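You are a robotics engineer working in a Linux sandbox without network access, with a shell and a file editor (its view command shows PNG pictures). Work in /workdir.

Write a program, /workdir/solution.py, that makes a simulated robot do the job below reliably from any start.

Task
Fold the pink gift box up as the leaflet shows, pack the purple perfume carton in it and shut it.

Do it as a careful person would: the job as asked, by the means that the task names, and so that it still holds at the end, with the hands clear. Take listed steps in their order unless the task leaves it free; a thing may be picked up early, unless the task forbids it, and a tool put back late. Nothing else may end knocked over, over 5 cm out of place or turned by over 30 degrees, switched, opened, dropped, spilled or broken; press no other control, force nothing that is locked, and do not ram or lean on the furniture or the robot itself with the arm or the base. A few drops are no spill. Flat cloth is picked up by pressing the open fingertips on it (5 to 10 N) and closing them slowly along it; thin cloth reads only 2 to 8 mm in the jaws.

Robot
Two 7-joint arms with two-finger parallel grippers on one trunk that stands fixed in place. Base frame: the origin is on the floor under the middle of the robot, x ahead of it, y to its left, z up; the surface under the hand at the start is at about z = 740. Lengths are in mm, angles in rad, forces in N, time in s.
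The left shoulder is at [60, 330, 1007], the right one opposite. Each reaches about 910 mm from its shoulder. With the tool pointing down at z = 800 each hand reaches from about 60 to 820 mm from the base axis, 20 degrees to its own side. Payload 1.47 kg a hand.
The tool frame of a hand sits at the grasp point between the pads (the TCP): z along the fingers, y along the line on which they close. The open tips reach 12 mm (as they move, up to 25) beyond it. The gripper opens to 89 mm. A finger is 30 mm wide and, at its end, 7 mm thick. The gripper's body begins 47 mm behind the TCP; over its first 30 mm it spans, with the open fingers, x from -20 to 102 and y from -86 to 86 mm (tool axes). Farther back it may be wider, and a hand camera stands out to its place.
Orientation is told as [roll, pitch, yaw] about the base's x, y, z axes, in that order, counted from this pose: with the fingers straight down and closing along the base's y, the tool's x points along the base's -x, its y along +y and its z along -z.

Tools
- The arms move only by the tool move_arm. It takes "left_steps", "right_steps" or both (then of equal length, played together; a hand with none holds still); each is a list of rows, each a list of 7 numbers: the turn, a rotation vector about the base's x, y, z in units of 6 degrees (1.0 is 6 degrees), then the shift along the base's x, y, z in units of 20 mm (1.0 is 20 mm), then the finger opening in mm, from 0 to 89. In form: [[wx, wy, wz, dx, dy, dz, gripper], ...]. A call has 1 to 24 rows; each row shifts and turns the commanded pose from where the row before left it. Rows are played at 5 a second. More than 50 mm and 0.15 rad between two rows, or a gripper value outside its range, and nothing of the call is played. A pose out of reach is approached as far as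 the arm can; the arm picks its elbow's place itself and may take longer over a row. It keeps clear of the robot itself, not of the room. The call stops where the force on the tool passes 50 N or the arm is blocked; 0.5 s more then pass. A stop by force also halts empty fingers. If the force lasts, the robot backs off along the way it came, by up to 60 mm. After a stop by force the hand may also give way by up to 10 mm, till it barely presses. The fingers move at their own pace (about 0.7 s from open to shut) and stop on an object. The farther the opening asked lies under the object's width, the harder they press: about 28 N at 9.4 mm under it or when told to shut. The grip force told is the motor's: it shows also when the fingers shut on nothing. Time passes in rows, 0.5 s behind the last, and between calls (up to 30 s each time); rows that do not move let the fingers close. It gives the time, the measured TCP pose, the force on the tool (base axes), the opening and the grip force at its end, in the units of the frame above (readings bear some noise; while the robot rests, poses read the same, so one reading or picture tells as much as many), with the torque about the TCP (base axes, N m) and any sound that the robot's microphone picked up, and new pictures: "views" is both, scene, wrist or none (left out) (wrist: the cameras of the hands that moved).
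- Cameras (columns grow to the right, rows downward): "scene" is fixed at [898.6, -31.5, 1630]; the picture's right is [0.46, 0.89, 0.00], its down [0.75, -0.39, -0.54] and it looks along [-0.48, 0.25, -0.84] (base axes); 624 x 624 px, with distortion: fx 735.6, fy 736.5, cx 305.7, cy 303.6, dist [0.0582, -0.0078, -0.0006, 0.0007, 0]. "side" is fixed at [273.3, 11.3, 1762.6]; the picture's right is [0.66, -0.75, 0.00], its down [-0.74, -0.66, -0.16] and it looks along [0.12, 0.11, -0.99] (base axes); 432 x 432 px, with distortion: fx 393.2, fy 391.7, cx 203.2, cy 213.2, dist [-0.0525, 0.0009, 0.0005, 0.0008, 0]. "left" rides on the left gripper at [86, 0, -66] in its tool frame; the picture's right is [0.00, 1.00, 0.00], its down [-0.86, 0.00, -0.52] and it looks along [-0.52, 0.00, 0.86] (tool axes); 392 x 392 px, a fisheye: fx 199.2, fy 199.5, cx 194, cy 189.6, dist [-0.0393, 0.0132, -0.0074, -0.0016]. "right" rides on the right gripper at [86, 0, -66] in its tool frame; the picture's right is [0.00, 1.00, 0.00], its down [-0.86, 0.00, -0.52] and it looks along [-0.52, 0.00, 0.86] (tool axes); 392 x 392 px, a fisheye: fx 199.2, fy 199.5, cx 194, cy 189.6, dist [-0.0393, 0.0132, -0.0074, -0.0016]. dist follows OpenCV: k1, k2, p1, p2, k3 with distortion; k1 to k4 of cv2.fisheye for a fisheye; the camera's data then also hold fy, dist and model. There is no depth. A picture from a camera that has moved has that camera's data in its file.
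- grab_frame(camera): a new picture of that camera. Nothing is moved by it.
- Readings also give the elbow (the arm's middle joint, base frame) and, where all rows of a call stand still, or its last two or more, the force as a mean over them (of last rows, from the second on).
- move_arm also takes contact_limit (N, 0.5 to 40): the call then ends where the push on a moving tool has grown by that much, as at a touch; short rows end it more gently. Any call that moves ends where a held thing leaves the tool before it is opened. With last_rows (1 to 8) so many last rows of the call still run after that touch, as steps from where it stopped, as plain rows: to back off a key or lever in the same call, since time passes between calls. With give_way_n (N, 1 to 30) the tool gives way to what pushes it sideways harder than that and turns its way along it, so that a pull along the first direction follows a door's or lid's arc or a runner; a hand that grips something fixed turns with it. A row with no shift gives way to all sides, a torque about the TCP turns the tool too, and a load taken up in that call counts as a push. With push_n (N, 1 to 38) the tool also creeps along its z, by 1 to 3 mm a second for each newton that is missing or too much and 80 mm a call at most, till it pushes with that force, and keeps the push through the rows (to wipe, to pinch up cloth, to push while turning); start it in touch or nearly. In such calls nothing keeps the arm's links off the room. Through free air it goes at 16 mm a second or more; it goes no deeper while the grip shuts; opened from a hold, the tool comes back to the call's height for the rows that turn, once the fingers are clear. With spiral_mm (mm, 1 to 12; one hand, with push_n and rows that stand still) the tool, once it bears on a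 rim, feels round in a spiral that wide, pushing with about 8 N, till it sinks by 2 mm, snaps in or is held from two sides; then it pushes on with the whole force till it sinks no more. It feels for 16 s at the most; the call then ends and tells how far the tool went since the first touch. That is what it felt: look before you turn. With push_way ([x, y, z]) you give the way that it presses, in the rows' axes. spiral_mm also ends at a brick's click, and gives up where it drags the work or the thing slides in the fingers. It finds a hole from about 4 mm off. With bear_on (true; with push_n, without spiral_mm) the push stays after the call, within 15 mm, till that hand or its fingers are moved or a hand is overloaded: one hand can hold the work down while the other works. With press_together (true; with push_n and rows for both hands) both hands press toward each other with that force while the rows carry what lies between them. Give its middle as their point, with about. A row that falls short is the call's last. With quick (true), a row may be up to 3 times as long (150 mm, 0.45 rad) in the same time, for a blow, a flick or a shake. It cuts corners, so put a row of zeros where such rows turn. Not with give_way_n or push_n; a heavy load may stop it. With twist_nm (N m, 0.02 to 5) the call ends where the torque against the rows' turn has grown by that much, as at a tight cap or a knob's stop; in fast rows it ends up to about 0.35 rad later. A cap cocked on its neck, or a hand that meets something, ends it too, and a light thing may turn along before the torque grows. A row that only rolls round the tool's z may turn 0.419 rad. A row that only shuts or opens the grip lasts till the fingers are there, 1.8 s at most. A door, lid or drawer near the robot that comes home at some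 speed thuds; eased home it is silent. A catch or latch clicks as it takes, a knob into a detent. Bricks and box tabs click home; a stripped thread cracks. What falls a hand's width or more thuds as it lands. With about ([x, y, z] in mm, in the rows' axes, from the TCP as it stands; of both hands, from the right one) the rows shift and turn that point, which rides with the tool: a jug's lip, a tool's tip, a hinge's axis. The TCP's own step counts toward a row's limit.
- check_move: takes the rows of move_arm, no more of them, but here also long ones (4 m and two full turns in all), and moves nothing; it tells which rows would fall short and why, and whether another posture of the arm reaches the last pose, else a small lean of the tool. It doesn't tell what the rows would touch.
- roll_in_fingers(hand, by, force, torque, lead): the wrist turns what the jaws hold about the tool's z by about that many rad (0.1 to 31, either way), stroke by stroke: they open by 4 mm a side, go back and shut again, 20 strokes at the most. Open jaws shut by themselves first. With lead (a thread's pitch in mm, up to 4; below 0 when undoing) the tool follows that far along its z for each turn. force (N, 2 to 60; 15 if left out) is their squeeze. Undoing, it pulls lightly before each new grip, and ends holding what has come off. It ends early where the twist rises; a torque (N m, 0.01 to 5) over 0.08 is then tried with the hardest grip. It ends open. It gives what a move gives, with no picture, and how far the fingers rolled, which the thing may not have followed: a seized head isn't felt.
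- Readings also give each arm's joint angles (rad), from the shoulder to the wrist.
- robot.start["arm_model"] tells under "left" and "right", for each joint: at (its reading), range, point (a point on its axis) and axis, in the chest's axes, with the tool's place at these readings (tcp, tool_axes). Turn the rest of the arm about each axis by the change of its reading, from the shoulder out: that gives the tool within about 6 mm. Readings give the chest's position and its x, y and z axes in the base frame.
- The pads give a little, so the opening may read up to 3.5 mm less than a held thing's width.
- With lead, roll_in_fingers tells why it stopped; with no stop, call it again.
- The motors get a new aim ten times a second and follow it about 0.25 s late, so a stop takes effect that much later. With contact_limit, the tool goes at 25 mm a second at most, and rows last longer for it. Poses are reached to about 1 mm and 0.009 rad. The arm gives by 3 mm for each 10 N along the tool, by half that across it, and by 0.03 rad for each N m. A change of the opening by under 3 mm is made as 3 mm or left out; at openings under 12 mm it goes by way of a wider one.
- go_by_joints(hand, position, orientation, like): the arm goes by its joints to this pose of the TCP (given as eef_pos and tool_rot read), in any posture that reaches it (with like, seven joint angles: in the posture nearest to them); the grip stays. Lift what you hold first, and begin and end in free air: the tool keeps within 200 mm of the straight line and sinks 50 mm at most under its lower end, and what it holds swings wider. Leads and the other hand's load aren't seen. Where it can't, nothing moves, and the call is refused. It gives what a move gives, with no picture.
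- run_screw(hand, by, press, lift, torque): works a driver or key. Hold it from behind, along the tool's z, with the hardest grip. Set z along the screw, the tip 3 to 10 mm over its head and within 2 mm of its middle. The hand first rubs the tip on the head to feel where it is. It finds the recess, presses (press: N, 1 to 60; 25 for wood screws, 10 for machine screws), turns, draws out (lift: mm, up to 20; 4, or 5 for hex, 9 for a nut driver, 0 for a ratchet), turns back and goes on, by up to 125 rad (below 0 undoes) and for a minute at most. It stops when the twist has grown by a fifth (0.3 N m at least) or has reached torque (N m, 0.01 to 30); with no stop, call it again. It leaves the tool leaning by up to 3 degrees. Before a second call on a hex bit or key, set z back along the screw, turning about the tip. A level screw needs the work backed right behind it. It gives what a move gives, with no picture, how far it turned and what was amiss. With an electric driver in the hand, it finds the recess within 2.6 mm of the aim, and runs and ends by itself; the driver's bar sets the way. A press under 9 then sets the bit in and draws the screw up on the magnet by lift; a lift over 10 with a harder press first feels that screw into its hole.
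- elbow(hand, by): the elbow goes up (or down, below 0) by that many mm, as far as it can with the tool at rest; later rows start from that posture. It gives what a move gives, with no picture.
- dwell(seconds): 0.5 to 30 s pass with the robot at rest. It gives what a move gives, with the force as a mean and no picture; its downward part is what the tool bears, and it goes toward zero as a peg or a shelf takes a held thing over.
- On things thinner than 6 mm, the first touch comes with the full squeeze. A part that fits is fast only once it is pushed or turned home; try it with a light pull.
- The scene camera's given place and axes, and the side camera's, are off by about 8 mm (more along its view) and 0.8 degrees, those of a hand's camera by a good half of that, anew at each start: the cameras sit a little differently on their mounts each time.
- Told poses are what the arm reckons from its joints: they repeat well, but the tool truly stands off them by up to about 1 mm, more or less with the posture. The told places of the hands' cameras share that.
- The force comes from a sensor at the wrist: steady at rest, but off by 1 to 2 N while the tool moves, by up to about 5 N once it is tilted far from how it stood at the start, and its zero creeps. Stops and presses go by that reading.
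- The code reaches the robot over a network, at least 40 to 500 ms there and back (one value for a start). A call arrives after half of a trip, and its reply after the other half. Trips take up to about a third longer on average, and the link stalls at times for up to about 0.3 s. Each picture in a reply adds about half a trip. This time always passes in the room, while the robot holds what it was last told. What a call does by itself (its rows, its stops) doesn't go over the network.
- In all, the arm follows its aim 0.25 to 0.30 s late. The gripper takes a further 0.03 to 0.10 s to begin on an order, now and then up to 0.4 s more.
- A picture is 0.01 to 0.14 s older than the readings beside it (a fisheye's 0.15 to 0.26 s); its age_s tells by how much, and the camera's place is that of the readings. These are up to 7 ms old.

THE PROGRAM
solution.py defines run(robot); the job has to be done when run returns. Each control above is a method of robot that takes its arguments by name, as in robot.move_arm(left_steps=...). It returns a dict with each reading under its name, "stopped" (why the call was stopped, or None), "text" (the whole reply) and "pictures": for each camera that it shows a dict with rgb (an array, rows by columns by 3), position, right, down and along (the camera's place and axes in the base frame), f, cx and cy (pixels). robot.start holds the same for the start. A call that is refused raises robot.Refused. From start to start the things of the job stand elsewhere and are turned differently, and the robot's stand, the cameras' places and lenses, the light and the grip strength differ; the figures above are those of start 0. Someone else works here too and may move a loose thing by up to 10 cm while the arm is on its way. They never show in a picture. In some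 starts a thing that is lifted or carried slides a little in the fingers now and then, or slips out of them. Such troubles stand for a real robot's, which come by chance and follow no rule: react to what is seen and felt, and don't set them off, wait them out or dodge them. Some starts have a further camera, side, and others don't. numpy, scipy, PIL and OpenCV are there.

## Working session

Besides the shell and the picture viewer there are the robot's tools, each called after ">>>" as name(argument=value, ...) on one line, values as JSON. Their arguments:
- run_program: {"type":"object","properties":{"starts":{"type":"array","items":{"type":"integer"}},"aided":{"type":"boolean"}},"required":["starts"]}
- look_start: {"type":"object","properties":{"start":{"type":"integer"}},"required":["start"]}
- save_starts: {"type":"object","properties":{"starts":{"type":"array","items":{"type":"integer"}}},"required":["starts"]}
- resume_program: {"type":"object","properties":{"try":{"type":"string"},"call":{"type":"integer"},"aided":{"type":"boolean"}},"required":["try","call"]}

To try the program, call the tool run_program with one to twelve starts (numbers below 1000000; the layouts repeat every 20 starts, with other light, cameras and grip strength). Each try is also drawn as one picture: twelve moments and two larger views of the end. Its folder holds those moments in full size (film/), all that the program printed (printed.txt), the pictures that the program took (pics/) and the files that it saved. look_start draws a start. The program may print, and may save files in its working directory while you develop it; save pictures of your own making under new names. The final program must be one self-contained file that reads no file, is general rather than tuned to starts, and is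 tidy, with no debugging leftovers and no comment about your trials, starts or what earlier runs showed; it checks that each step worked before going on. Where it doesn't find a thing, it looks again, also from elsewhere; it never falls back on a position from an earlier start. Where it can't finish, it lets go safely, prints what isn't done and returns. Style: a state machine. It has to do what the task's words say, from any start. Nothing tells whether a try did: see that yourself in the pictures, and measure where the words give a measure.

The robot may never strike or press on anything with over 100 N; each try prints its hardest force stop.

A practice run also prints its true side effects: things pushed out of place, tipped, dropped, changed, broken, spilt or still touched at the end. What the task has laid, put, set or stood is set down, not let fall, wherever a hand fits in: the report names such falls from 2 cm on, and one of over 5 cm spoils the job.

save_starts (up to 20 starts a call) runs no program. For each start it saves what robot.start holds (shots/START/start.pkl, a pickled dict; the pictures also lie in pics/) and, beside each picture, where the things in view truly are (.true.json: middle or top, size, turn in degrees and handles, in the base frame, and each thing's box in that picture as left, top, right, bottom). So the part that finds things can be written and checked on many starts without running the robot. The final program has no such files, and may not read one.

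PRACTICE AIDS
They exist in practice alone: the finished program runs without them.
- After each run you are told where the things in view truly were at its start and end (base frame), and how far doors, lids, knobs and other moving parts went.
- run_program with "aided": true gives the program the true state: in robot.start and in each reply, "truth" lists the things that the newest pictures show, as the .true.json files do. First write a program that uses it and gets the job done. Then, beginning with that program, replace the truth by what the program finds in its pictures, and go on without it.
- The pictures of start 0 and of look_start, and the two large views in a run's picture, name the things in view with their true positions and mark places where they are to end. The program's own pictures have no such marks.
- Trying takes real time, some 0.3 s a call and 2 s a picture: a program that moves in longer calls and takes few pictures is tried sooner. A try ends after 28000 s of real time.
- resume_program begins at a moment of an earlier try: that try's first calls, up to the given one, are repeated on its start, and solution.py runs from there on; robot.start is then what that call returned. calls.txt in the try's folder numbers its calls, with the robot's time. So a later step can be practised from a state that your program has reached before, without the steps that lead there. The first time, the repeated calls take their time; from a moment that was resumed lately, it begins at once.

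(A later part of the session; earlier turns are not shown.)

```bash
cd /workdir && cat dev/s_head.py
```

```text
"""Folds the pink gift box as its leaflet shows, packs the purple perfume carton in it and shuts it.

Lengths are in mm, angles in degrees and forces in N. Most places are given in the box's frame: its origin
lies on the table under the middle of the base, x runs along the box to its right, y toward the lid, z up.
"""
import re
from collections import Counter, namedtuple
from itertools import product

import cv2
import numpy as np
from scipy.spatial.transform import Rotation

TABLE = 740.0
HANDS = ("left", "right")
SIDE = {"left": -1, "right": 1}
OTHER = {"left": "right", "right": "left"}
X, Y, Z = np.eye(3)
TOOL_AT_ZERO = np.diag([-1.0, 1.0, -1.0])

CARD = 3.0                      # thickness of the card
HINGE = CARD / 2                # height of the creases in the flat blank
HALF_LENGTH, HALF_WIDTH = 93.2, 54.0
WALL, LID = 53.1, 104.6         # from crease to crease
CARTON = (120.0, 52.0, 36.0)
GRIP, GRIP_HEIGHT = 48.0, 18.0  # opening that holds the carton gently, and the fingertips' height on it

Pose = namedtuple("Pose", "position axes opening")


class Setback(Exception):
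    """A step did not work; the hands are freed, and the robot looks at what is left to do."""


# ---------------------------------------------------------------------------------------------- geometry

def vec(*values):
    return np.array(values, float)


def unit(v):
    return np.asarray(v, float) / np.linalg.norm(v)


def sin(degrees):
    return np.sin(np.radians(degrees))


def cos(degrees):
    return np.cos(np.radians(degrees))


def turn(axis, degrees):
    return cv2.Rodrigues(unit(axis) * np.radians(degrees))[0]


def rotvec(a, b):
    """The rotation vector that takes the axes a to the axes b."""
    return Rotation.from_matrix(b @ a.T).as_rotvec()


def nearest(angle, to, period=360):
    """The angle, changed by whole periods so that it lies nearest to another."""
    return to + (angle - to + period / 2) % period - period / 2


def steps(start, end, count):
    """Even steps from start (left out) to end."""
    return np.linspace(start, end, count + 1)[1:]


def tool_axes(along, camera):
    """Axes of a tool whose fingers point along one direction, with its camera toward another."""
    z = unit(along)
    x = unit(np.asarray(camera, float) - z * np.dot(camera, z))
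    return np.column_stack([x, np.cross(z, x), z])


def lean(x=0.0, y=0.0):
    """Where the fingers point when the wrist leans toward +x and +y by these angles."""
    return unit([-np.tan(np.radians(x)), -np.tan(np.radians(y)), -1.0])


def finger_reach(opening):
    """How far the fingertips stand beyond the TCP; the fingers swing on links 55 mm long."""
    return np.sqrt(55.0 ** 2 - (opening / 2 - 9.0) ** 2) - 29.9


# A finger's back: its distance from the pad, at so far from the tip along the tool.
FINGER_BACK = ((4.5, 0.0), (10.5, -7.0), (41.0, -65.0))
SHUT_TIP = np.array([(x, s * y, z) for x in (-15, 15) for s in (-1, 1) for y, z in FINGER_BACK[:2]])


class Place:
    """A frame on the table top."""

    def __init__(self, x, y, yaw, lift=0.0):
        self.x, self.y, self.yaw = x, y, yaw
        self.origin = vec(x, y, TABLE + lift)
        self.axes = turn(Z, yaw)

    def world(self, points):
        return self.origin + np.asarray(points, float) @ self.axes.T

    def local(self, points):
        return (np.asarray(points, float) - self.origin) @ self.axes

    def near(self, other, mm, degrees):
        return (np.hypot(self.x - other.x, self.y - other.y) <= mm
                and abs(nearest(self.yaw - other.yaw, 0)) <= degrees)

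    def pose(self, tip, along, camera, opening=0.0, offset=(0, 0, 0), floor=1.5):
        """The pose with the middle of the fingertips (or the tool point offset from it) at tip.

        It is raised where a finger would come nearer to the table than floor.
        """
        axes = self.axes @ tool_axes(along, camera)
        middle = self.world(tip) - axes @ vec(*offset)
        corners = np.array([(x, s * (opening / 2 + y), z) for x in (-15, 15) for s in (-1, 1) for y, z in FINGER_BACK])
        lowest = middle[2] + (corners @ axes[2]).min() - TABLE
        middle = middle + Z * max(0.0, floor - lowest)
        return Pose(middle - axes[:, 2] * finger_reach(opening), axes, float(round(opening)))

    def touch(self, point, normal, along, camera, gap=0.0):
        """The pose in which the shut fingers stand gap off the plane through point, on its normal's side."""
        depth = (SHUT_TIP @ tool_axes(along, camera).T @ normal).min()
        return self.pose(vec(*point) + normal * (gap - depth), along, camera)


# ---------------------------------------------------------------------------------------------- motion

class Arm:
    """Kinematics of one arm: tells what it can reach, and which way round its wrist has to turn."""

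    def __init__(self, model, chest):
        self.zero = vec(*model["at"])
        self.low, self.high = np.array(model["range"], float).T
        self.points = np.array(model["point"]) + chest
        self.shafts = np.array([unit(axis) for axis in model["axis"]])
        self.tcp = vec(*model["tcp"]) + chest
        u, _, vt = np.linalg.svd(np.array(model["tool_axes"]).T)
        self.tool = u @ vt
        self.shoulder = self.points[0]

    def forward(self, joints):
        """The tool's position and axes, and each joint's point and axis."""
        rotation, shift, points, shafts = np.eye(3), np.zeros(3), [], []
        turns = Rotation.from_rotvec(self.shafts * (joints - self.zero)[:, None]).as_matrix()
        for point, shaft, step in zip(self.points, self.shafts, turns):
            points.append(rotation @ point + shift)
            shafts.append(rotation @ shaft)
            shift = shift + rotation @ (point - step @ point)
            rotation = rotation @ step
        return rotation @ self.tcp + shift, rotation @ self.tool, np.array(points), np.array(shafts)

    def solve(self, position, axes, joints, rounds=60, pull=0.3, elbow=Z):
        """Joint angles for a pose, found from the given ones with the elbow drawn one way, and the error left."""
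        for i in range(rounds):
            at, now, points, shafts = self.forward(joints)
            error = np.r_[(position - at) / 300, rotvec(now, axes)]
            jacobian = np.vstack([np.cross(shafts, at - points).T / 300, shafts.T])
            change = jacobian.T @ np.linalg.solve(jacobian @ jacobian.T + 1e-3 * np.eye(6), error)
            if i < rounds - 8:
                wish = np.r_[np.cross(shafts[:3], points[3] - points[:3]) @ elbow / 150, 0, 0, 0, 0]
                wish += 3 * (np.clip(joints, self.low + 0.4, self.high - 0.4) - joints)
                wish -= vec(0, 0, 0.15, 0, 0.05, 0, 0) * joints
                change += (np.eye(7) - np.linalg.pinv(jacobian) @ jacobian) @ wish * pull
            joints = np.clip(joints + change * 0.4 / max(0.4, np.abs(change).max()), self.low + 0.03, self.high - 0.03)
        return joints, np.linalg.norm(error)

    def posture(self, position, axes):
        """The best joint angles for a pose, and the error left."""
        toward = position - self.shoulder
        swing = np.arctan2(toward[1], toward[0]) * self.shafts[0][2]
        found = [self.solve(position, axes, vec(swing, 0, 0, 1.4, 0, 1.4, roll)) for roll in (-2, 0, 2)]
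        return min(found, key=lambda f: f[1] * 1000 - self.forward(f[0])[2][3][2] / 100 + abs(f[0][6]) * 0.1)

    def reaches(self, pose, spare=15.0):
        outward = unit((pose.position - self.shoulder) * vec(1, 1, 0))
        return all(self.posture(pose.position + outward * s * spare, pose.axes)[1] < 0.01 for s in (1, -1))


class Rig:
    """Both arms: keeps their readings and their commanded poses, and turns ways into rows."""

    def __init__(self, robot):
        self.robot = robot
        start = robot.start
        self.arms = {hand: Arm(start["arm_model"][hand], vec(*start["chest position"])) for hand in HANDS}
        self.clicks = 0
        self.read(start)
        self.aim = {hand: Pose(self.position[hand], self.axes[hand], float(np.clip(round(self.width[hand]), 0, 89)))
                    for hand in HANDS}

    def read(self, reply):
        def each(name):
            return {hand: np.array(reply[f"{hand}_{name}"], float) for hand in HANDS}

        self.position, self.force, self.joints = each("eef_pos"), each("ft_force"), each("joint angles")
        self.width = {hand: float(width) for hand, width in each("grip_width").items()}
        self.axes = {hand: Rotation.from_euler("xyz", angles).as_matrix() @ TOOL_AT_ZERO
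                     for hand, angles in each("tool_rot").items()}
        self.clicks += sum(line.count("click") for line in reply["text"].splitlines() if line.startswith("heard"))

    def tip(self, hand):
        return self.position[hand] + self.axes[hand][:, 2] * finger_reach(self.width[hand])

    def shifted(self, hand, shift=(0, 0, 0), opening=None):
        aim = self.aim[hand]
        return Pose(aim.position + vec(*shift), aim.axes, aim.opening if opening is None else float(opening))

    def take_stand(self, hand):
        """From here on, count the commanded pose as being where the hand is."""
        self.aim[hand] = Pose(self.position[hand], self.axes[hand], self.aim[hand].opening)

    def divide(self, hand, way, mm, rad):
        """The way from the commanded pose, in steps of at most so many mm and rad."""
        poses, last = [], self.aim[hand]
        for pose in way:
            shift, spin = pose.position - last.position, rotvec(last.axes, pose.axes)
            count = max(1, int(np.ceil(max(np.linalg.norm(shift) / mm, np.linalg.norm(spin) / rad))))
            poses += [Pose(last.position + shift * t, cv2.Rodrigues(spin * t)[0] @ last.axes, pose.opening)
                      for t in steps(0, 1, count)]
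            last = pose
        return poses

    def send(self, hand, poses, **options):
        """One call of move_arm; returns why it was stopped."""
        rows, last = [], self.aim[hand]
        for pose in poses:
            spin, shift = rotvec(last.axes, pose.axes) / np.radians(6), (pose.position - last.position) / 20
            rows.append([float(value) for value in (*spin, *shift, pose.opening)])
            last = pose
        try:
            reply = self.robot.move_arm(**{f"{hand}_steps": rows}, **options)
        except self.robot.Refused as refusal:
            raise Setback(f"a move of the {hand} arm was refused: {refusal}")
        self.aim[hand] = last
        self.read(reply)
        if reply["stopped"]:
            self.take_stand(hand)
        return reply["stopped"]

    def move(self, hand, way, mm=28.0, rad=0.14, settle=0, loaded=False, carrying=False, **options):
        """Plays a pose or a list of poses; returns whether contact_limit ended it.

        A loaded hand stands off its commanded pose, so its error is left as it is. Card that leaves a loose
        grip stops a call too; that only matters while something is carried.
        """
        poses = self.divide(hand, [way] if isinstance(way, Pose) else way, mm, rad)
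        poses += poses[-1:] * settle
        while poses:
            stop = self.send(hand, poses[:24], **options)
            if not stop:
                poses = poses[24:]
            elif "held thing left" in stop and not carrying:
                row = re.search(r"row (\d+)", stop)
                rest = poses[int(row.group(1)) if row else 1:] or poses[-1:]
                poses = self.divide(hand, rest, max(mm, 20.0), rad)
            elif "contact_limit" in options and "as was asked" in stop:
                return True
            else:
                raise Setback(f"the {hand} arm was {stop}")
        if "push_n" in options:
            self.take_stand(hand)
        elif not loaded:
            self.arrive(hand)
        return False

    def arrive(self, hand):
        """Waits for a hand that lags behind its commanded pose."""
        for _ in range(5):
            was = self.position[hand]
            if np.linalg.norm(was - self.aim[hand].position) < 2.5:
                break
            self.send(hand, [self.aim[hand]])
            if np.linalg.norm(self.position[hand] - was) < 0.5:
                break
        self.take_stand(hand)

    def glide(self, hand, pose, goal):
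        """A straight way through free air, on which the wrist turns so as to end at the joint angles goal."""
        arm, start, joints = self.arms[hand], self.aim[hand], self.joints[hand]
        direct, error = joints, 0.0
        for step in self.divide(hand, [pose], 100.0, 0.3):
            direct, left = arm.solve(step.position, step.axes, direct, rounds=12, pull=0.1)
            error = max(error, left)
        way = [pose]
        if error > 0.01 or np.abs(direct - goal).max() > 0.6:
            parts = steps(0, 1, 1 + int(np.abs(goal - joints).max() / 0.27))[:-1]
            way = [Pose(start.position + (pose.position - start.position) * t,
                        arm.forward(joints + (goal - joints) * t)[1], pose.opening) for t in parts] + way
        self.move(hand, way, mm=40.0)
        if np.linalg.norm(self.position[hand] - pose.position) > 3:
            self.move(hand, pose)

    def by_joints(self, hand, pose, joints, elbow=Z):
        """Goes to a pose by the joints. Unlike rows, this sets the posture: near these joints, the elbow one way."""
        goal = self.arms[hand].solve(pose.position, pose.axes, joints, elbow=elbow)[0]
        angles = Rotation.from_matrix(pose.axes @ TOOL_AT_ZERO).as_euler("xyz")
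        try:
            reply = self.robot.go_by_joints(hand=hand, position=pose.position.tolist(), orientation=angles.tolist(),
                                            like=goal.tolist())
        except self.robot.Refused:
            self.glide(hand, pose, goal)
            return
        self.read(reply)
        self.take_stand(hand)
        if reply["stopped"]:
            raise Setback(f"the {hand} arm was {reply['stopped']}")
        if pose.opening != self.aim[hand].opening:
            self.move(hand, pose, settle=2)

    def travel(self, hand, pose, roll_last=False):
        """Goes through free air; a long roll of the wrist is made on its own, before or after the way."""
        arm, start = self.arms[hand], self.aim[hand]
        if (np.linalg.norm(pose.position - start.position) < 8 and pose.opening == start.opening
                and np.linalg.norm(rotvec(start.axes, pose.axes)) < 0.05):
            return
        goal = arm.posture(pose.position, pose.axes)[0]
        roll = np.eye(7)[6] * (goal[6] - self.joints[hand][6])
        if abs(roll[6]) < 0.7:
            roll[6] = 0
        spin = turn(arm.tool.T @ arm.shafts[6], np.degrees(roll[6]))
        if roll_last:
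            self.glide(hand, pose._replace(axes=pose.axes @ spin.T), goal - roll)
            if np.abs(goal - self.joints[hand]).max() > 0.3:
                self.by_joints(hand, pose, goal)
            return
        if roll.any():
            self.by_joints(hand, start._replace(axes=start.axes @ spin), self.joints[hand] + roll)
        ahead, inward, _ = arm.forward(goal)[2][3] - arm.shoulder
        if hand == "right" and ahead > inward + 100:             # the elbow would graze the wall at the table's end
            self.by_joints(hand, pose, goal, elbow=Z + 0.6 * Y)
        else:
            self.glide(hand, pose, goal)

    def push(self, hand, force, way, rows=8, drift=(0, 0, 0), **options):
        """Builds up a push along a way, while the hand drifts so far."""
        poses = [self.shifted(hand, vec(*drift) * t) for t in steps(0, 1, rows)]
        self.move(hand, poses, push_n=force, push_way=[float(v) for v in unit(way)], **options)

    def press_down(self, hand, force, slant=0.33, **options):
        """Pushes down. The arm gives away from its shoulder, which a slant toward it makes up for."""
        inward = unit((self.arms[hand].shoulder - self.position[hand]) * vec(1, 1, 0))
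        self.push(hand, force, slant * inward - Z, **options)
```

```bash
cd /workdir && cat dev/s_eyes.py
```

```text
# ---------------------------------------------------------------------------------------------- the box's shape

# A panel hangs on its parent by a crease that lies so far from the base's middle, in the direction outward.
# Its outline is that in the flat blank; span is the range in which its fold is looked for. The base's own
# "fold" is how far the box tips over its back crease.
Panel = namedtuple("Panel", "parent outward distance span outline")


def blank_panels():
    def mirrored(*half):
        return [*half, *((-x, y) for x, y in reversed(half))]

    panels = {
        "base": Panel(None, -Y, -54, (0, 18), mirrored((94.7, -55.5), (94.7, 55.5))),
        "front": Panel("base", -Y, 54, (0, 120), mirrored((90, -107.3), (90, -54))),
        "back": Panel("base", Y, 54, (0, 120), mirrored((90, 54), (90, 107))),
        "lid": Panel("back", Y, 107, (-60, 92), mirrored((82, 107), (82, 211.6))),
        "tuck": Panel("lid", Y, 211.6, (-20, 110), mirrored((78.5, 211.6), (77.2, 241), (69.5, 253.7), (60, 258.6))),
    }
    ear = ((90, 57), (135, 57), (140.2, 62.7), (140.2, 89.2), (115, 103.8), (90, 105))
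    wing = ((82, 110.5), (98, 115.5), (111.5, 128.5), (120.5, 143), (126.5, 157), (126.3, 189.5), (82, 206.3))
    for hand, s in SIDE.items():
        for name, parent, span, outline in (
                ("front ear", "front", (-60, 120), [(x, -y) for x, y in ear]),
                ("back ear", "back", (-60, 120), ear),
                ("wing", "lid", (-20, 120), wing),
                ("wall", "base", (0, 90), ((93.2, -55.5), (146.3, -55.5), (146.3, 55.5), (93.2, 55.5))),
                ("top", f"{hand} wall", (0, 94), ((146.3, -52), (153.2, -52), (153.2, 52), (146.3, 52))),
                ("inner", f"{hand} top", (0, 88), ((153.2, -51.3), (204.6, -48.5), (204.6, 48.5), (153.2, 51.3)))):
            panels[f"{hand} {name}"] = Panel(parent, X * s, outline[0][0], span, [(s * x, y) for x, y in outline])
    return panels


PANELS = blank_panels()
FLAPS = list(PANELS)
FLAT = dict.fromkeys(FLAPS, 0.0)
OUTLINES = np.array([[(*corner, 0) for corner in (panel.outline + panel.outline[-1:] * 8)[:8]]
                     for panel in PANELS.values()], float)


def box_shape(box, folds):
    """The corners of all panels and the panels' normals, in the base frame."""
    frames = {None: (box.axes, box.world((0, 0, HINGE)))}
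    for name in FLAPS:
        parent, outward, distance = PANELS[name][:3]
        axes, origin = frames[parent]
        fold = turn((outward[1], -outward[0], 0), folds[name])
        frames[name] = axes @ fold, origin + axes @ (outward - fold @ outward) * distance
    axes, origins = (np.array(part) for part in zip(*(frames[name] for name in FLAPS)))
    return OUTLINES @ axes.transpose(0, 2, 1) + origins[:, None], axes[:, :, 2]


def hanging_on(flaps):
    """Marks the panels that move with these flaps."""
    moving = {}
    for name, panel in PANELS.items():
        moving[name] = name in flaps or moving.get(panel.parent, False)
    return np.array(list(moving.values()))


EVERY_PANEL = hanging_on({"base"})


def edge_samples(spacing=5.0):
    """Points along all outlines, each as its panel, the corners that it lies between, and how far between."""
    samples = []
    for panel, outline in enumerate(OUTLINES):
        for corner in range(8):
            count = int(np.linalg.norm(outline[(corner + 1) % 8] - outline[corner]) / spacing)
            samples += [(panel, corner, (corner + 1) % 8, (i + 0.5) / count) for i in range(count)]
    panel, first, second, part = np.array(samples).T
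    return panel.astype(int), first.astype(int), second.astype(int), part[:, None]


EDGE_PANEL, EDGE_FROM, EDGE_TO, EDGE_PART = edge_samples()


def edge_points(corners):
    return corners[EDGE_PANEL, EDGE_FROM] * (1 - EDGE_PART) + corners[EDGE_PANEL, EDGE_TO] * EDGE_PART


# ---------------------------------------------------------------------------------------------- seeing

def hand_blocks(opening):
    """Corners of blocks that enclose a hand, in its tool frame."""
    tip, half = finger_reach(opening), opening / 2
    blocks = [[(x, s * y, z) for x in (-12, 12) for ys, z in sections for y in ys] for s in (-1, 1) for sections in (
        (((half - 1, half + 8), tip), ((half - 1, half + 14), tip - 36)),
        (((half - 1, half + 14), tip - 36), ((0, half + 45), tip - 62)),
        (((0, half + 45), tip - 62), ((0, half + 45), -60)))]
    for xs, y, zs in (((-38, 38), 54, (-50, -160)), ((-45, 45), 45, (-160, -330)), ((30, 106), 26, (-44, -130))):
        blocks.append([(x, s * y, z) for x in xs for s in (-1, 1) for z in zs])
    return np.array(blocks, float)


def arm_blocks(arm, joints):
    """Corners of blocks that enclose an arm's links, in the base frame."""
    cube = np.mgrid[-1:2:2, -1:2:2, -1:2:2].reshape(3, -1).T * 55
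    points = arm.forward(joints)[2]
    return [np.vstack([start + cube, end + cube]) for start, end in zip(points, points[1:])]


class View:
    """A picture, sorted into pink card, the carton's pale top and what the robot may hide."""

    def __init__(self, camera, picture, rig, mount):
        self.camera = camera
        self.told = vec(*picture["position"]), np.array([picture[axis] for axis in ("right", "down", "along")]).T
        self.focus, self.centre = vec(picture["f"], picture["fy"]), vec(picture["cx"], picture["cy"])
        fisheye = picture["model"] == "fisheye"
        self.angles = np.linspace(0, 1.4 if fisheye else 1.0, 300)
        ideal, terms = (self.angles, picture["dist"]) if fisheye else (np.tan(self.angles), picture["dist"][:2])
        self.radii = ideal * np.polyval([*terms[::-1], 1], ideal ** 2)
        self.set_mount(mount)

        red, green, blue = picture["rgb"].astype(np.float32).transpose(2, 0, 1)
        red = np.where((red > 251) & (green < 222), np.maximum(red, 1.42 * green), red)     # red burns out first
        red, green, blue = (cv2.GaussianBlur(channel, (0, 0), 0.6) + 2 for channel in (red, green, blue))
        light = (red + green + blue) / 3
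        self.dye = 0.43 * red + 0.57 * blue - green              # none in wood or in grey, however they are lit
        self.pink = np.clip((self.dye / light - 0.035) / 0.08, 0, 1)
        self.known = (self.clear_of_robot(light.shape, rig) & (light > 0.13 * np.percentile(light, 85))).astype(np.float32)
        blueness = np.log(blue / red)
        wood = (self.known > 0) & (blueness < np.percentile(blueness[self.known > 0], 25))
        blueness, tint = (value - np.median(value[wood]) for value in (blueness, self.dye / light))
        self.lavender = (np.clip((blueness - 0.4) / 0.12, 0, 1) * np.clip((blueness + 3 * tint - 0.55) / 0.12, 0, 1)
                         * np.clip(light / np.median(light[wood]) * 2 - 1.5, 0, 1))

    def set_mount(self, mount):
        """Corrects the camera's told place by a shift along its own axes and a turn about them."""
        position, axes = self.told
        self.position, self.axes = position + axes @ mount[:3], axes @ cv2.Rodrigues(np.radians(mount[3:]))[0]

    def project(self, points):
        local = (points - self.position) @ self.axes
        across = np.hypot(local[..., 0], local[..., 1]) + 1e-9
        radius = np.interp(np.arctan2(across, local[..., 2]), self.angles, self.radii)
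        return local[..., :2] * (radius / across)[..., None] * self.focus + self.centre

    def rays(self, pixels):
        flat = (pixels - self.centre) / self.focus
        radius = np.linalg.norm(flat, axis=-1, keepdims=True) + 1e-9
        angle = np.interp(radius, self.radii, self.angles)
        return np.concatenate([flat / radius * np.sin(angle), np.cos(angle)], -1) @ self.axes.T

    def clear_of_robot(self, size, rig):
        clear = np.ones(size, np.uint8)
        blocks = [block @ rig.axes[hand].T + rig.position[hand] for hand in HANDS
                  for block in hand_blocks(max(rig.width[hand], 0.0))[:6 if hand == self.camera else 9]]
        if self.camera in HANDS:
            rows, columns = np.indices(size)
            clear[np.hypot(columns - self.centre[0], rows - self.centre[1]) >= 0.96 * self.focus[0]] = 0
            clear[rows > self.centre[1] + 0.53 * self.focus[1]] = 0                         # the hand's own body
        else:
            blocks += [block for hand in HANDS for block in arm_blocks(rig.arms[hand], rig.joints[hand])]
        for block in blocks:
            points = np.concatenate([(block[:, None] * t + block * (1 - t)).reshape(-1, 3) for t in (0.25, 0.5)])
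            points = points[(points - self.position) @ self.axes[:, 2] > 5]
            if len(points) > 2:
                cv2.fillConvexPoly(clear, cv2.convexHull(self.project(points).round().astype(np.int32)), 0)
        return cv2.erode(clear, np.ones((5, 5), np.uint8)) > 0

    def read(self, image, pixels):
        flat = pixels.reshape(len(pixels), -1, 2).astype(np.float32)
        return cv2.remap(image.astype(np.float32), flat, None, cv2.INTER_LINEAR).reshape(pixels.shape[:-1])

    def faces(self, shape):
        """The corners of the panels' faces that are turned toward the camera."""
        corners, normals = shape
        toward = np.sign(((self.position - corners[:, 0]) * normals).sum(-1, keepdims=True))
        return corners + (normals * toward * CARD / 2)[:, None]

    def depths(self, rays, shape):
        """How far each ray goes to each panel; endlessly far where it misses."""
        spokes, normals = self.faces(shape) - self.position, shape[1]
        sides = np.cross(spokes, np.roll(spokes, -1, 1))
        sides *= np.sign((sides.sum(1) * spokes.mean(1)).sum(-1))[:, None, None]
        hit = (sides.astype(np.float32) @ rays.T.astype(np.float32)).min(1) >= -1e-3
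        return np.where(hit, (spokes[:, 0] * normals).sum(-1, keepdims=True) / (normals @ rays.T + 1e-9), np.inf)

    def outline(self, shape, panels):
        """The edge samples of these panels that bound the box's outline.

        Returns which they are, their points, the direction across the edge, and pixels from inside to outside.
        """
        faces = self.faces(shape)
        points = edge_points(faces)
        along = faces[EDGE_PANEL, EDGE_TO] - faces[EDGE_PANEL, EDGE_FROM]
        pixels = self.project(points)
        across = (self.project(points + along * 0.01) - pixels) @ vec((0, 1), (-1, 0))
        across /= np.linalg.norm(across, axis=-1, keepdims=True) + 1e-9
        inward = self.project(points + (faces.mean(1)[EDGE_PANEL] - points) * 0.01) - pixels
        across *= -np.sign((across * inward).sum(-1, keepdims=True))
        probes = pixels[:, None] + across[:, None] * vec(-3.5, -1, 1, 4)[:, None]
        covered = np.isfinite(self.depths(self.rays(probes.reshape(-1, 2)), shape).min(0)).reshape(-1, 4)
        samples = np.flatnonzero(panels[EDGE_PANEL] & (covered == (True, True, False, False)).all(1))
        ranges = np.linalg.norm(points - self.position, axis=-1)
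        close = np.linalg.norm(pixels[samples, None] - pixels, axis=-1) < 3
        samples = samples[~(close & (ranges < ranges[samples, None] - 20)).any(1)]     # a grey cut edge lies before it
        return samples, points[samples], across[samples], probes[samples]

    def find_edges(self, shape, panels, reach):
        """Looks for the end of the pink, within reach (pixels) of where these panels bound the box's outline.

        Returns how many edge samples should show, and for those that do: which they are, the direction across
        the edge, the edge's place in that direction, and how uncertain that is.
        """
        samples, points, across, probes = self.outline(shape, panels)
        if not len(samples):
            return 0, samples, across, np.zeros(0), np.zeros(0)
        due, pixels = self.read(self.known, probes).min(1) > 0.5, self.project(points)
        offsets = np.arange(-reach - 4, reach + 4.1, 0.5)
        lines = pixels[:, None] + across[:, None] * offsets[:, None]
        pink, dye, known = (np.lib.stride_tricks.sliding_window_view(self.read(image, lines), 17, 1)
                            for image in (self.pink, self.dye, self.known))
        step = (pink[..., 3:8].mean(-1) - pink[..., 9:14].mean(-1)) * (known[..., 2:15].min(-1) > 0.5)
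        best = (step - 0.15 * np.abs(offsets[8:-8]) / reach).argmax(1)
        step, dye = step[np.arange(len(best)), best], dye[np.arange(len(best)), best]
        inner, outer = dye[:, :4].mean(1, keepdims=True), dye[:, 13:].mean(1, keepdims=True)
        share = np.clip((dye[:, 3:14] - outer) / np.maximum(inner - outer, 1e-3), 0, 1)
        found = due & (step > 0.45) & ((inner - outer)[:, 0] > 3)
        place = (across * pixels).sum(-1) + offsets[8 + best] + (share.sum(1) - 5.5) / 2
        noise = np.hypot(0.4, 0.6 * self.focus[0] / np.linalg.norm(points - self.position, axis=-1))
        return due.sum(), samples[found], across[found], place[found], noise[found]


# Weighted points in a thing's frame, and the image of a view in which they are looked up.
Pattern = namedtuple("Pattern", "view image points weights")


def locate(patterns, guess, span, yaws, step):
    """Tries patterns at all places within span of a guess, and returns the best place and its score (up to 1)."""
    shifts = int(span / step)
    size = shifts + int(max(np.linalg.norm(pattern.points[:, :2], axis=1).max(initial=0) for pattern in patterns) / step) + 2
    grid = np.moveaxis(np.mgrid[-size:size + 1, -size:size + 1, :1][..., 0], 0, -1) * step + guess.origin
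    points, weights, layers = [], [], []
    for view, image, *pattern in patterns:
        heights = np.round(pattern[0][:, 2] / 6) * 6
        seen = {z: view.read(image * view.known, view.project(grid + Z * z)) for z in set(heights)}
        points, weights, layers = [*points, *pattern[0]], [*weights, *pattern[1]], layers + [seen[z] for z in heights]
    distance = np.hypot(*np.mgrid[-shifts:shifts + 1, -shifts:shifts + 1]) / shifts
    best, best_score = None, -np.inf
    for yaw in yaws:
        cells = np.round((points @ turn(Z, yaw).T)[:, :2] / step).astype(int) + size - shifts
        score = sum(np.float32(weight) * layer[i:i + 2 * shifts + 1, j:j + 2 * shifts + 1]
                    for (i, j), layer, weight in zip(cells, layers, weights))
        score = score / np.abs(weights).sum() - 0.02 * distance
        i, j = np.unravel_index(score.argmax(), score.shape)
        if score[i, j] > best_score:
            best = Place(guess.x + (i - shifts) * step, guess.y + (j - shifts) * step, nearest(yaw, -90))
            best_score = score[i, j]
    return best, best_score


class Eyes:
    """Finds the box and the carton. The fixed cameras stand in for a hand camera that is burnt out or dark."""

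    def __init__(self, robot, rig):
        self.robot, self.rig = robot, rig
        usable = [camera for camera, picture in robot.start["pictures"].items()
                  if 12 < np.median(picture["rgb"][..., 1]) < 225]
        fixed = [camera for camera in usable if camera not in HANDS]
        self.cameras = {hand: [hand] if hand in usable or not fixed else fixed for hand in HANDS}
        self.mounts = {camera: np.zeros(6) for hand in HANDS for camera in self.cameras[hand]}

    def views(self, hands=HANDS):
        self.rig.read(self.robot.dwell(seconds=0.5))
        return [View(camera, self.robot.grab_frame(camera=camera)["pictures"][camera], self.rig, mount)
                for camera, mount in self.mounts.items() if any(camera in self.cameras[hand] for hand in hands)]

    def place_roughly(self, views, guess, folds, panels, span, turns):
        """The place at which there is most pink just inside these panels' outline, and least just outside."""
        patterns = []
        for view in views:
            _, points, _, probes = (part[::2] for part in view.outline(box_shape(guess, folds), panels))
            ranges = np.linalg.norm(points - view.position, axis=-1)[:, None, None]
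            beside = guess.local(view.position + view.rays(probes[:, ::3]) * ranges).reshape(-1, 3)
            patterns.append(Pattern(view, 2 * view.pink - 1, beside, np.tile((1, -1), len(points))))
        return locate(patterns, guess, span, guess.yaw + np.arange(-turns, turns + 1, 3.0), 4.0)[0]

    def fit_edges(self, views, box, folds, panels, leeway):
        """Fits the box's place, and the folds and camera mounts within their leeway, to the edges in the views.

        Returns place, folds and mounts, and for each view how many edge samples should show and how many fit.
        """
        start = np.r_[box.x, box.y, box.yaw, [folds[name] for name in FLAPS], *self.mounts.values()]
        mounts = [vec(4, 4, 4, 0.5, 0.5, 0.5) * (1 if camera in HANDS else 2) for camera in self.mounts]
        scale = np.r_[vec(1, 1, 0.4) * leeway.get("place", 10), [leeway.get(name, 0) for name in FLAPS],
                      np.ravel(mounts) * leeway.get("mounts", 0)]
        free = np.flatnonzero(scale)

        def unpack(state):
            place, angles, mounts = np.split(state, (3, 3 + len(FLAPS)))
            return Place(*place), dict(zip(FLAPS, angles)), dict(zip(self.mounts, mounts.reshape(-1, 6)))

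        def shape_of(state):
            place, angles, mounts = unpack(state)
            for view in views:
                view.set_mount(mounts[view.camera])
            return box_shape(place, angles)

        def errors(state):
            shape = shape_of(state)
            return [((view.project(edge_points(view.faces(shape))[samples]) * across).sum(-1) - place) / noise
                    for view, (_, samples, across, place, noise) in zip(views, edges)]

        state = start
        for reach, tolerance in ((10, 10), (8, 5), (5, 3), (4, 2), (3, 1.5), (3, 1.5)):
            shape = shape_of(state)
            edges = [view.find_edges(shape, panels, reach) for view in views]
            error = np.concatenate(errors(state))
            slopes = np.array([(np.concatenate(errors(state + np.eye(len(state))[i] * scale[i] * 0.01)) - error) / 0.01
                               for i in free])
            offset, change = (state - start)[free] / scale[free], np.zeros(len(free))
            for _ in range(4):
                weights = 0.25 / (1 + ((error + change @ slopes) / tolerance) ** 2) ** 2    # neighbours err together
                change = -np.linalg.solve(slopes * weights @ slopes.T + np.eye(len(free)),
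                                          slopes * weights @ error + offset)
            state = state.copy()
            state[free] += change * scale[free]
        counts = np.array([(edge[0], (np.abs(error) < 2.5).sum()) for edge, error in zip(edges, errors(state))])
        return *unpack(state), counts

    def scan_folds(self, views, box, folds, before):
        """Tries each flap that may have moved at all its angles, from how it should stand and from how it stood."""
        moving = hanging_on(before)
        corners, normals = box_shape(box, folds)
        samples = []
        for view in views:
            toward = box.world((0, 40, 60)) - view.position
            rays = view.rays(np.indices(view.pink.shape)[::-1, ::2, ::2].transpose(1, 2, 0))
            keep = (rays @ toward > np.sqrt(max(toward @ toward - 240 ** 2, 0))) & (view.known[::2, ::2] > 0.5)
            if not moving.all():
                keep[keep] = np.isinf(view.depths(rays[keep], (corners[~moving], normals[~moving])).min(0))
            samples.append((view, rays[keep], view.pink[::2, ::2][keep]))

        def misfit(angles):
            """Pink outside the box and the want of it inside; an angle that is not the expected one counts too."""
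            corners, normals = box_shape(box, angles)
            total = sum(min(abs(angles[name] - folds[name]), 30) for name in before)
            for view, rays, pink in samples:
                total += np.abs(pink - np.isfinite(view.depths(rays, (corners[moving], normals[moving])).min(0))).sum()
            return total

        def descend(angles):
            for coarse in (True, True, False):
                for name in (name for name in FLAPS if name in before):
                    low, high = PANELS[name].span
                    trials = np.linspace(low, high, 19) if coarse else np.clip(angles[name] + vec(-4, -2, 2, 4), low, high)
                    angles = min([angles, *({**angles, name: angle} for angle in trials)], key=misfit)
            return angles

        return min(descend(folds), descend({**folds, **before}), key=misfit)

    def find_blank(self, views, guess):
        """The flat blank's place, anywhere on the table, or None."""
        box = self.place_roughly(views, guess, FLAT, EVERY_PANEL, 320, 180)
        box, _, _, counts = self.fit_edges(views, box, FLAT, EVERY_PANEL, {"mounts": 1})
        due, fitting = counts.sum(0)
        return box if fitting > max(0.7 * due, 120) else None

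    def calibrate(self, views, box):
        """Learns the cameras' mounts from many views of the flat blank; returns its place, or None."""
        box, _, mounts, counts = self.fit_edges(views, box, FLAT, EVERY_PANEL, {"mounts": 1})
        self.counts = counts  # DEV
        if any(fitting < 0.5 * due for due, fitting in counts):
            return None
        self.mounts = mounts
        return box

    def fit_box(self, views, box, folds, before, mm, lost):
        """The box's place and folds, or None.

        Flaps that may have moved are given with their earlier angles, and mm tells how well the place is known.
        A box that is lost is looked for all over the table.
        """
        still = ~hanging_on(set(before) - {"base"})
        leeway = {name: 0.3 if name.endswith("top") else 2.0 for name in FLAPS}
        leeway.update(place=mm, base=2.0 * ("base" in before))
        rough = self.place_roughly(views, box, folds, still, *((320, 180) if lost else (130, 42)))
        if not rough.near(box, 8, 4):
            box, leeway["place"] = rough, 10.0
        box, folds, _, _ = self.fit_edges(views, box, folds, still, leeway)
        for moved in (before, {**folds, **before}):              # if the fit is poor, any flap may have moved
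            scanned = self.scan_folds(views, box, folds, moved) if moved else folds
            place, angles, _, counts = self.fit_edges(views, box, scanned, EVERY_PANEL, leeway)
            due, fitting = counts.sum(0)
            self.counts, self.last = counts, (place, angles)  # DEV
            if fitting > max(0.6 * due, 40):
                return place, angles
        return None

    def find_carton(self, views):
        """The carton's place, by its pale top in the nearest view that shows it, or None."""
        length, width, height = CARTON
        grid = np.mgrid[-1:1:15j, -1:1:7j].reshape(2, -1).T
        top, rim = grid * vec(length - 5, width - 5) / 2, grid[np.abs(grid).max(1) == 1] * vec(length + 6, width + 6) / 2
        points = np.c_[np.vstack([top, rim]), np.full(len(top) + len(rim), height)]
        weights = np.r_[np.full(len(top), 0.5 / len(top)), np.full(len(rim), -0.5 / len(rim))]
        found = []
        for view in views:
            patterns = [Pattern(view, 2 * view.lavender - 1, points, weights)]
            place, _ = locate(patterns, Place(480, -80, 0), 330, np.arange(-90, 90, 6.0), 4.0)
            place, score = locate(patterns, place, 8, place.yaw + np.arange(-6, 7, 1.0), 1.0)
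            self.scores.append(round(float(score), 2))  # DEV
            if score > 0.65:
                found.append((np.linalg.norm(view.position - place.origin), place))
        return min(found, key=lambda sighting: sighting[0])[1] if found else None
```

```bash
cd /workdir && cat dev/x_slip.py; cat dev/s_dev.py; cat runs/079_start6/log.txt | cut -c1-220 | tail -30
```

```text
def RESUME(job):
    restore(job,"077_start6",483,HANDS); rig=job.rig; cc=job.carry_carton; todo=list(SLIPS); job.TRIES=6
    def carry(way,**k):
        if len(way)==4 and todo:
            x=todo.pop(0)
            if x=="moved":
                return cc([p._replace(position=p.position+job.box.axes@vec(45,0,0)) for p in way],**k)
            p=job.box.pose((x,-24,90),-Z,-X,GRIP); cc([way[0],p]); rig.move("right",p._replace(opening=58.),settle=3); print("emulated slip at",x)
            return cc([p,p,p,p])
        return cc(way,**k)
    job.carry_carton=carry; job.run("pack the carton")


# ============================================================================================== DEV HARNESS
import pickle, time, traceback, os
np.set_printoptions(precision=1, suppress=True, linewidth=200)
_log = open("log.txt", "w"); _trace = open("trace.txt", "w"); _rec = open("looks.pkl", "wb")
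_t0 = time.time(); G = {"clock": 0, "calls": 0, "job": None, "state": "", "truth": {}}
def print(*a):
    _log.write(f"{G['clock']:4.0f} " + " ".join(str(x) for x in a)[:230] + "\n"); _log.flush()
    _trace.write("# " + " ".join(str(x) for x in a)[:230] + "\n")
NAME = {"front wall": "front", "back wall": "back", "lid": "lid", "tuck flap": "tuck"}
for _h in HANDS:
    NAME.update({f"{_h} {a}": f"{_h} {b}" for a, b in (("front ear", "front ear"), ("back ear", "back ear"), ("lid wing", "wing"), ("outer wall", "wall"), ("wall top", "top"), ("inner wall", "inner"))})
SHORT = {n: (n[0].upper() + {"front ear": "fe", "back ear": "be", "wing": "w", "wall": "A", "top": "B", "inner": "C"}[n.split(" ", 1)[1]] if " " in n else n) for n in [*NAME.values(), "base"]}
def things(rep):
    t = rep.get("truth") or []
    t = t["things"] if isinstance(t, dict) and "things" in t else t
    if isinstance(t, dict): t = [x for v in t.values() for x in (v["things"] if isinstance(v, dict) else v)]
    return {x["name"].replace("pink gift box ", ""): x for x in t}
def true_box(T):
    b = T.get("pink gift box")
    if b is None: return None, {}
    folds = {NAME[n]: x["now"] for n, x in T.items() if n in NAME}
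    return Place(*refine_truth(T)), {"base": float(b["tilt"]), **folds}
def refine_truth(T):
    b = T["pink gift box"]; return b["centre"][0], b["centre"][1], b["yaw"]
def show(folds, old=None):
    return " ".join(f"{SHORT[n]}={v:.0f}" for n, v in folds.items() if (abs(v) > 1.5 if old is None else abs(v - old.get(n, 0)) > 2.5))
class Spy:
    """Stands between the program and the robot, and logs."""
    def __init__(s, robot):
        s._r = robot; s.Refused = robot.Refused; s.start = dict(robot.start)
        if "arm_model" not in s.start:
            f = pickle.load(open("/workdir/shots/0/start.pkl", "rb")); s.start["arm_model"] = f["arm_model"]; pics = f["pictures"]
            if "left_eef_pos" not in s.start:
                s.start.update(robot.dwell(seconds=0.5))
            s.start["pictures"] = pics
        if BLIND: s.start["pictures"] = {k: v for k, v in s.start["pictures"].items() if k not in BLIND}
    def __getattr__(s, name):
        f = getattr(s._r, name)
        def call(**kw):
            try: rep = f(**kw)
            except s.Refused as e: print("   REFUSED", name, str(e)[:120]); raise
            G["calls"] += 1; G["clock"] = rep.get("clock", G["clock"])
            if name == "grab_frame": G["pics"].append((rep["pictures"][kw["camera"]], things(rep)))
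            job = G["job"]
            if "left_eef_pos" in rep and job is not None and name != "dwell":
                h = "left" if "left_steps" in kw or kw.get("hand") == "left" else "right"; b = job.box or WORK
                def tip(h):
                    R = Rotation.from_euler("xyz", rep[h + "_tool_rot"]).as_matrix() @ TOOL_AT_ZERO
                    return b.local(vec(*rep[h + "_eef_pos"]) + R[:, 2] * finger_reach(rep[h + "_grip_width"]))
                who = [fr.name for fr in traceback.extract_stack() if fr.name not in ("call", "<lambda>", "run", "move", "send", "states_spy")][-2:]
                _trace.write(f"c{G['calls']} {G['clock']:.1f} {'/'.join(who)} {h[0]} {tip(h)} F{vec(*rep[h + '_ft_force']) @ b.axes} w{rep[h + '_grip_width']:.1f} q{np.degrees(rep[h + '_joint angles']).round().astype(int)} | o {tip(OTHER[h])} F{vec(*rep[OTHER[h] + '_ft_force']) @ b.axes}" + (" STOP " + rep["stopped"][:90] if rep.get("stopped") else "") + "\n"); _trace.flush()
            for l in rep.get("text", "").splitlines():
                if l.startswith("heard"): print("  ", l[:80])
            if rep.get("stopped") and "as was asked" not in rep["stopped"]: print("   stop:", rep["stopped"][:110])
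            return rep
        return call
def record(kind, views, **kw):
    pickle.dump(dict(kind=kind, state=G["state"], clock=G["clock"], call=G["calls"], views=[v.raw for v in views], extra=G.get("extra"), **kw), _rec); _rec.flush()
def merged(views):
    T = {}
    for v in views: T.update(v.raw["truth"])
    return T
def spy_eyes(Real):
    class SpyEyes(Real):
        old = {}
        def views(s, hands=HANDS):
            rig = s.rig; G["pics"] = []; out = Real.views(s, hands)
            for v, (pic, T) in zip(out, G["pics"]):
                v.raw = dict(camera=v.camera, pic=pic, truth=T, position=dict(rig.position), axes=dict(rig.axes), width=dict(rig.width), joints=dict(rig.joints))
            if EXTRA: G["extra"] = {c: s.robot.grab_frame(camera=c)["pictures"][c] for c in ("scene", "side")}
            return out
        def err(s, T, b):
            tb = true_box(T)[0]
            return "" if tb is None or b is None else f" err{tb.local(b.origin)[:2]}{nearest(b.yaw - tb.yaw, 0):.1f}"
        def find_blank(s, views, guess):
            b = Real.find_blank(s, views, guess); record("blank", views)
            print("   blank", b and f"({b.x:.0f},{b.y:.0f},{b.yaw:.0f})", s.err(merged(views), b)); return b
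        def calibrate(s, views, box):
            b = Real.calibrate(s, views, box); record("calibrate", views, box=(box.x, box.y, box.yaw))
            print("   calibrate", b and f"({b.x:.0f},{b.y:.0f},{b.yaw:.0f})", s.err(merged(views), b), " ".join(f"{f / max(d, 1):.2f}" for d, f in s.counts), *s.mounts.values()); return b
        def fit_box(s, views, box, folds, before, mm, lost):
            t = time.time(); r = Real.fit_box(s, views, box, dict(folds), dict(before), mm, lost); t = time.time() - t; T = merged(views); b, f = r or s.last
            record("box", views, box=(box.x, box.y, box.yaw), folds=dict(folds), before=dict(before), unsure=set(before), mm=mm, truth=T, mounts=dict(s.mounts), result=r and ((b.x, b.y, b.yaw), f))
            tf = true_box(T)[1]; due, fit = s.counts.sum(0)
            bad = " ".join(f"{SHORT[n]}={f[n]:.0f}/{tf[n]:.0f}" for n in tf if abs(f[n] - tf[n]) > (4.5 if n in ("back", "lid", "base") else 12))
            print(f"   look{len(views)} c{G['calls']} {'' if r else 'NONE '}({b.x:.0f},{b.y:.0f},{b.yaw:.0f}) d{box.local(b.origin)[:2].round()} {fit}/{due}{s.err(T, b)}", show(f, s.old), ("BAD " + bad) if bad else "", f"{t:.0f}s" if t > 3 else ""); s.old = dict(f)
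            return r
        def find_carton(s, views):
            s.scores = []; p = Real.find_carton(s, views); T = merged(views); record("carton", views, truth=T); c = T.get("purple perfume carton")
            print("   carton", p and f"({p.x:.0f},{p.y:.0f},{p.yaw:.0f})", s.scores, c and (*c["centre"], c["yaw"], c["tilt"])); return p
    return SpyEyes
def run(robot):
    global Eyes
    Eyes = spy_eyes(Eyes)
    job = G["job"] = Job(Spy(robot))
    for name, f in list(job.states.items()):
        def states_spy(name=name, f=f):
            if G["state"] != name: G["state"] = name; print(f"== {name} c{G['calls']} real {time.time() - _t0:.0f}")
            if name == STOP_AT: return "done"
            return f()
        job.states[name] = states_spy
    try:
        if RESUME: RESUME(job)
        else: job.run()
    except Exception:
        _log.write(traceback.format_exc()); _log.flush()
    _rec.close()
STOP_AT, RESUME, EXTRA, BLIND = None, None, False, ()
def restore(job, run, call, locked=()):
    f = open(f"/workdir/runs/{run}/looks.pkl", "rb"); last = None
    while True:
        try: r = pickle.load(f)
        except EOFError: break
        if r["call"] > call: break
        if r["kind"] == "box" and r["result"]: 
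            if len(r["views"]) > 1 or last is None: job.box = Place(*r["result"][0])
            last = r
    job.folds = dict(last["result"][1]); job.eyes.mounts.update(last["mounts"]); job.calibrated = True; job.locked = set(locked)
1049    carton None [0.65, 0.54] (450.0, 101.0, 787.0, 93.0, 29)
1054    carton None [0.65, 0.27] (450.0, 101.0, 787.0, 93.0, 29)
1057    carton None [0.65, 0.2] (450.0, 101.0, 787.0, 93.0, 29)
1062    carton None [0.65, 0.27] (450.0, 101.0, 787.0, 93.0, 29)
1062 pack the carton: the carton is not to be seen
1071    look2 c95 (467,138,-87) d[-0. -0.] 361/390 err[-0.6 -0.1]-0.2   
1074    carton None [0.65, 0.41] (450.0, 101.0, 787.0, 93.0, 29)
1083    carton None [0.65, 0.27] (450.0, 101.0, 787.0, 93.0, 29)
1086    carton (452,107,-83) [0.66, 0.17] (450.0, 101.0, 787.0, 93.0, 29)
1091    carton (452,107,-83) [0.66, 0.54] (450.0, 101.0, 787.0, 93.0, 29)
1100 pack the carton: the fingers hold 55 mm instead of the carton
1116    look2 c126 (475,139,-82) d[-1.  8.] 406/454 err[-1.2 -0.6]0.5   
1118    carton None [0.64, 0.45] (454.0, 103.0, 787.0, 97.0, 28)
1126    carton None [0.63, 0.25] (454.0, 103.0, 787.0, 97.0, 28)
1130    carton None [0.62, 0.17] (454.0, 103.0, 787.0, 97.0, 28)
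1134    carton None [0.62, 0.27] (454.0, 103.0, 787.0, 97.0, 28)
1134 pack the carton: the carton is not to be seen
1144    look2 c148 (475,139,-82) d[-0.  0.] 414/453 err[-1.3 -0.5]0.6   
1146    carton None [0.62, 0.45] (454.0, 103.0, 787.0, 97.0, 28)
1154    carton None [0.62, 0.25] (454.0, 103.0, 787.0, 97.0, 28)
1157    carton None [0.63, 0.2] (454.0, 103.0, 787.0, 97.0, 28)
1162    carton None [0.64, 0.26] (454.0, 103.0, 787.0, 97.0, 28)
1162 pack the carton: the carton is not to be seen
1172    look2 c170 (475,139,-82) d[-0. -0.] 413/456 err[-1.5 -0.8]0.6   
1175    carton None [0.63, 0.46] (454.0, 103.0, 787.0, 97.0, 28)
1183    carton None [0.61, 0.25] (454.0, 103.0, 787.0, 97.0, 28)
1186    carton None [0.63, 0.17] (454.0, 103.0, 787.0, 97.0, 28)
1191    carton None [0.63, 0.27] (454.0, 103.0, 787.0, 97.0, 28)
1191 pack the carton: the carton is not to be seen
1194 Not done: pack the carton, shut the lid.
```

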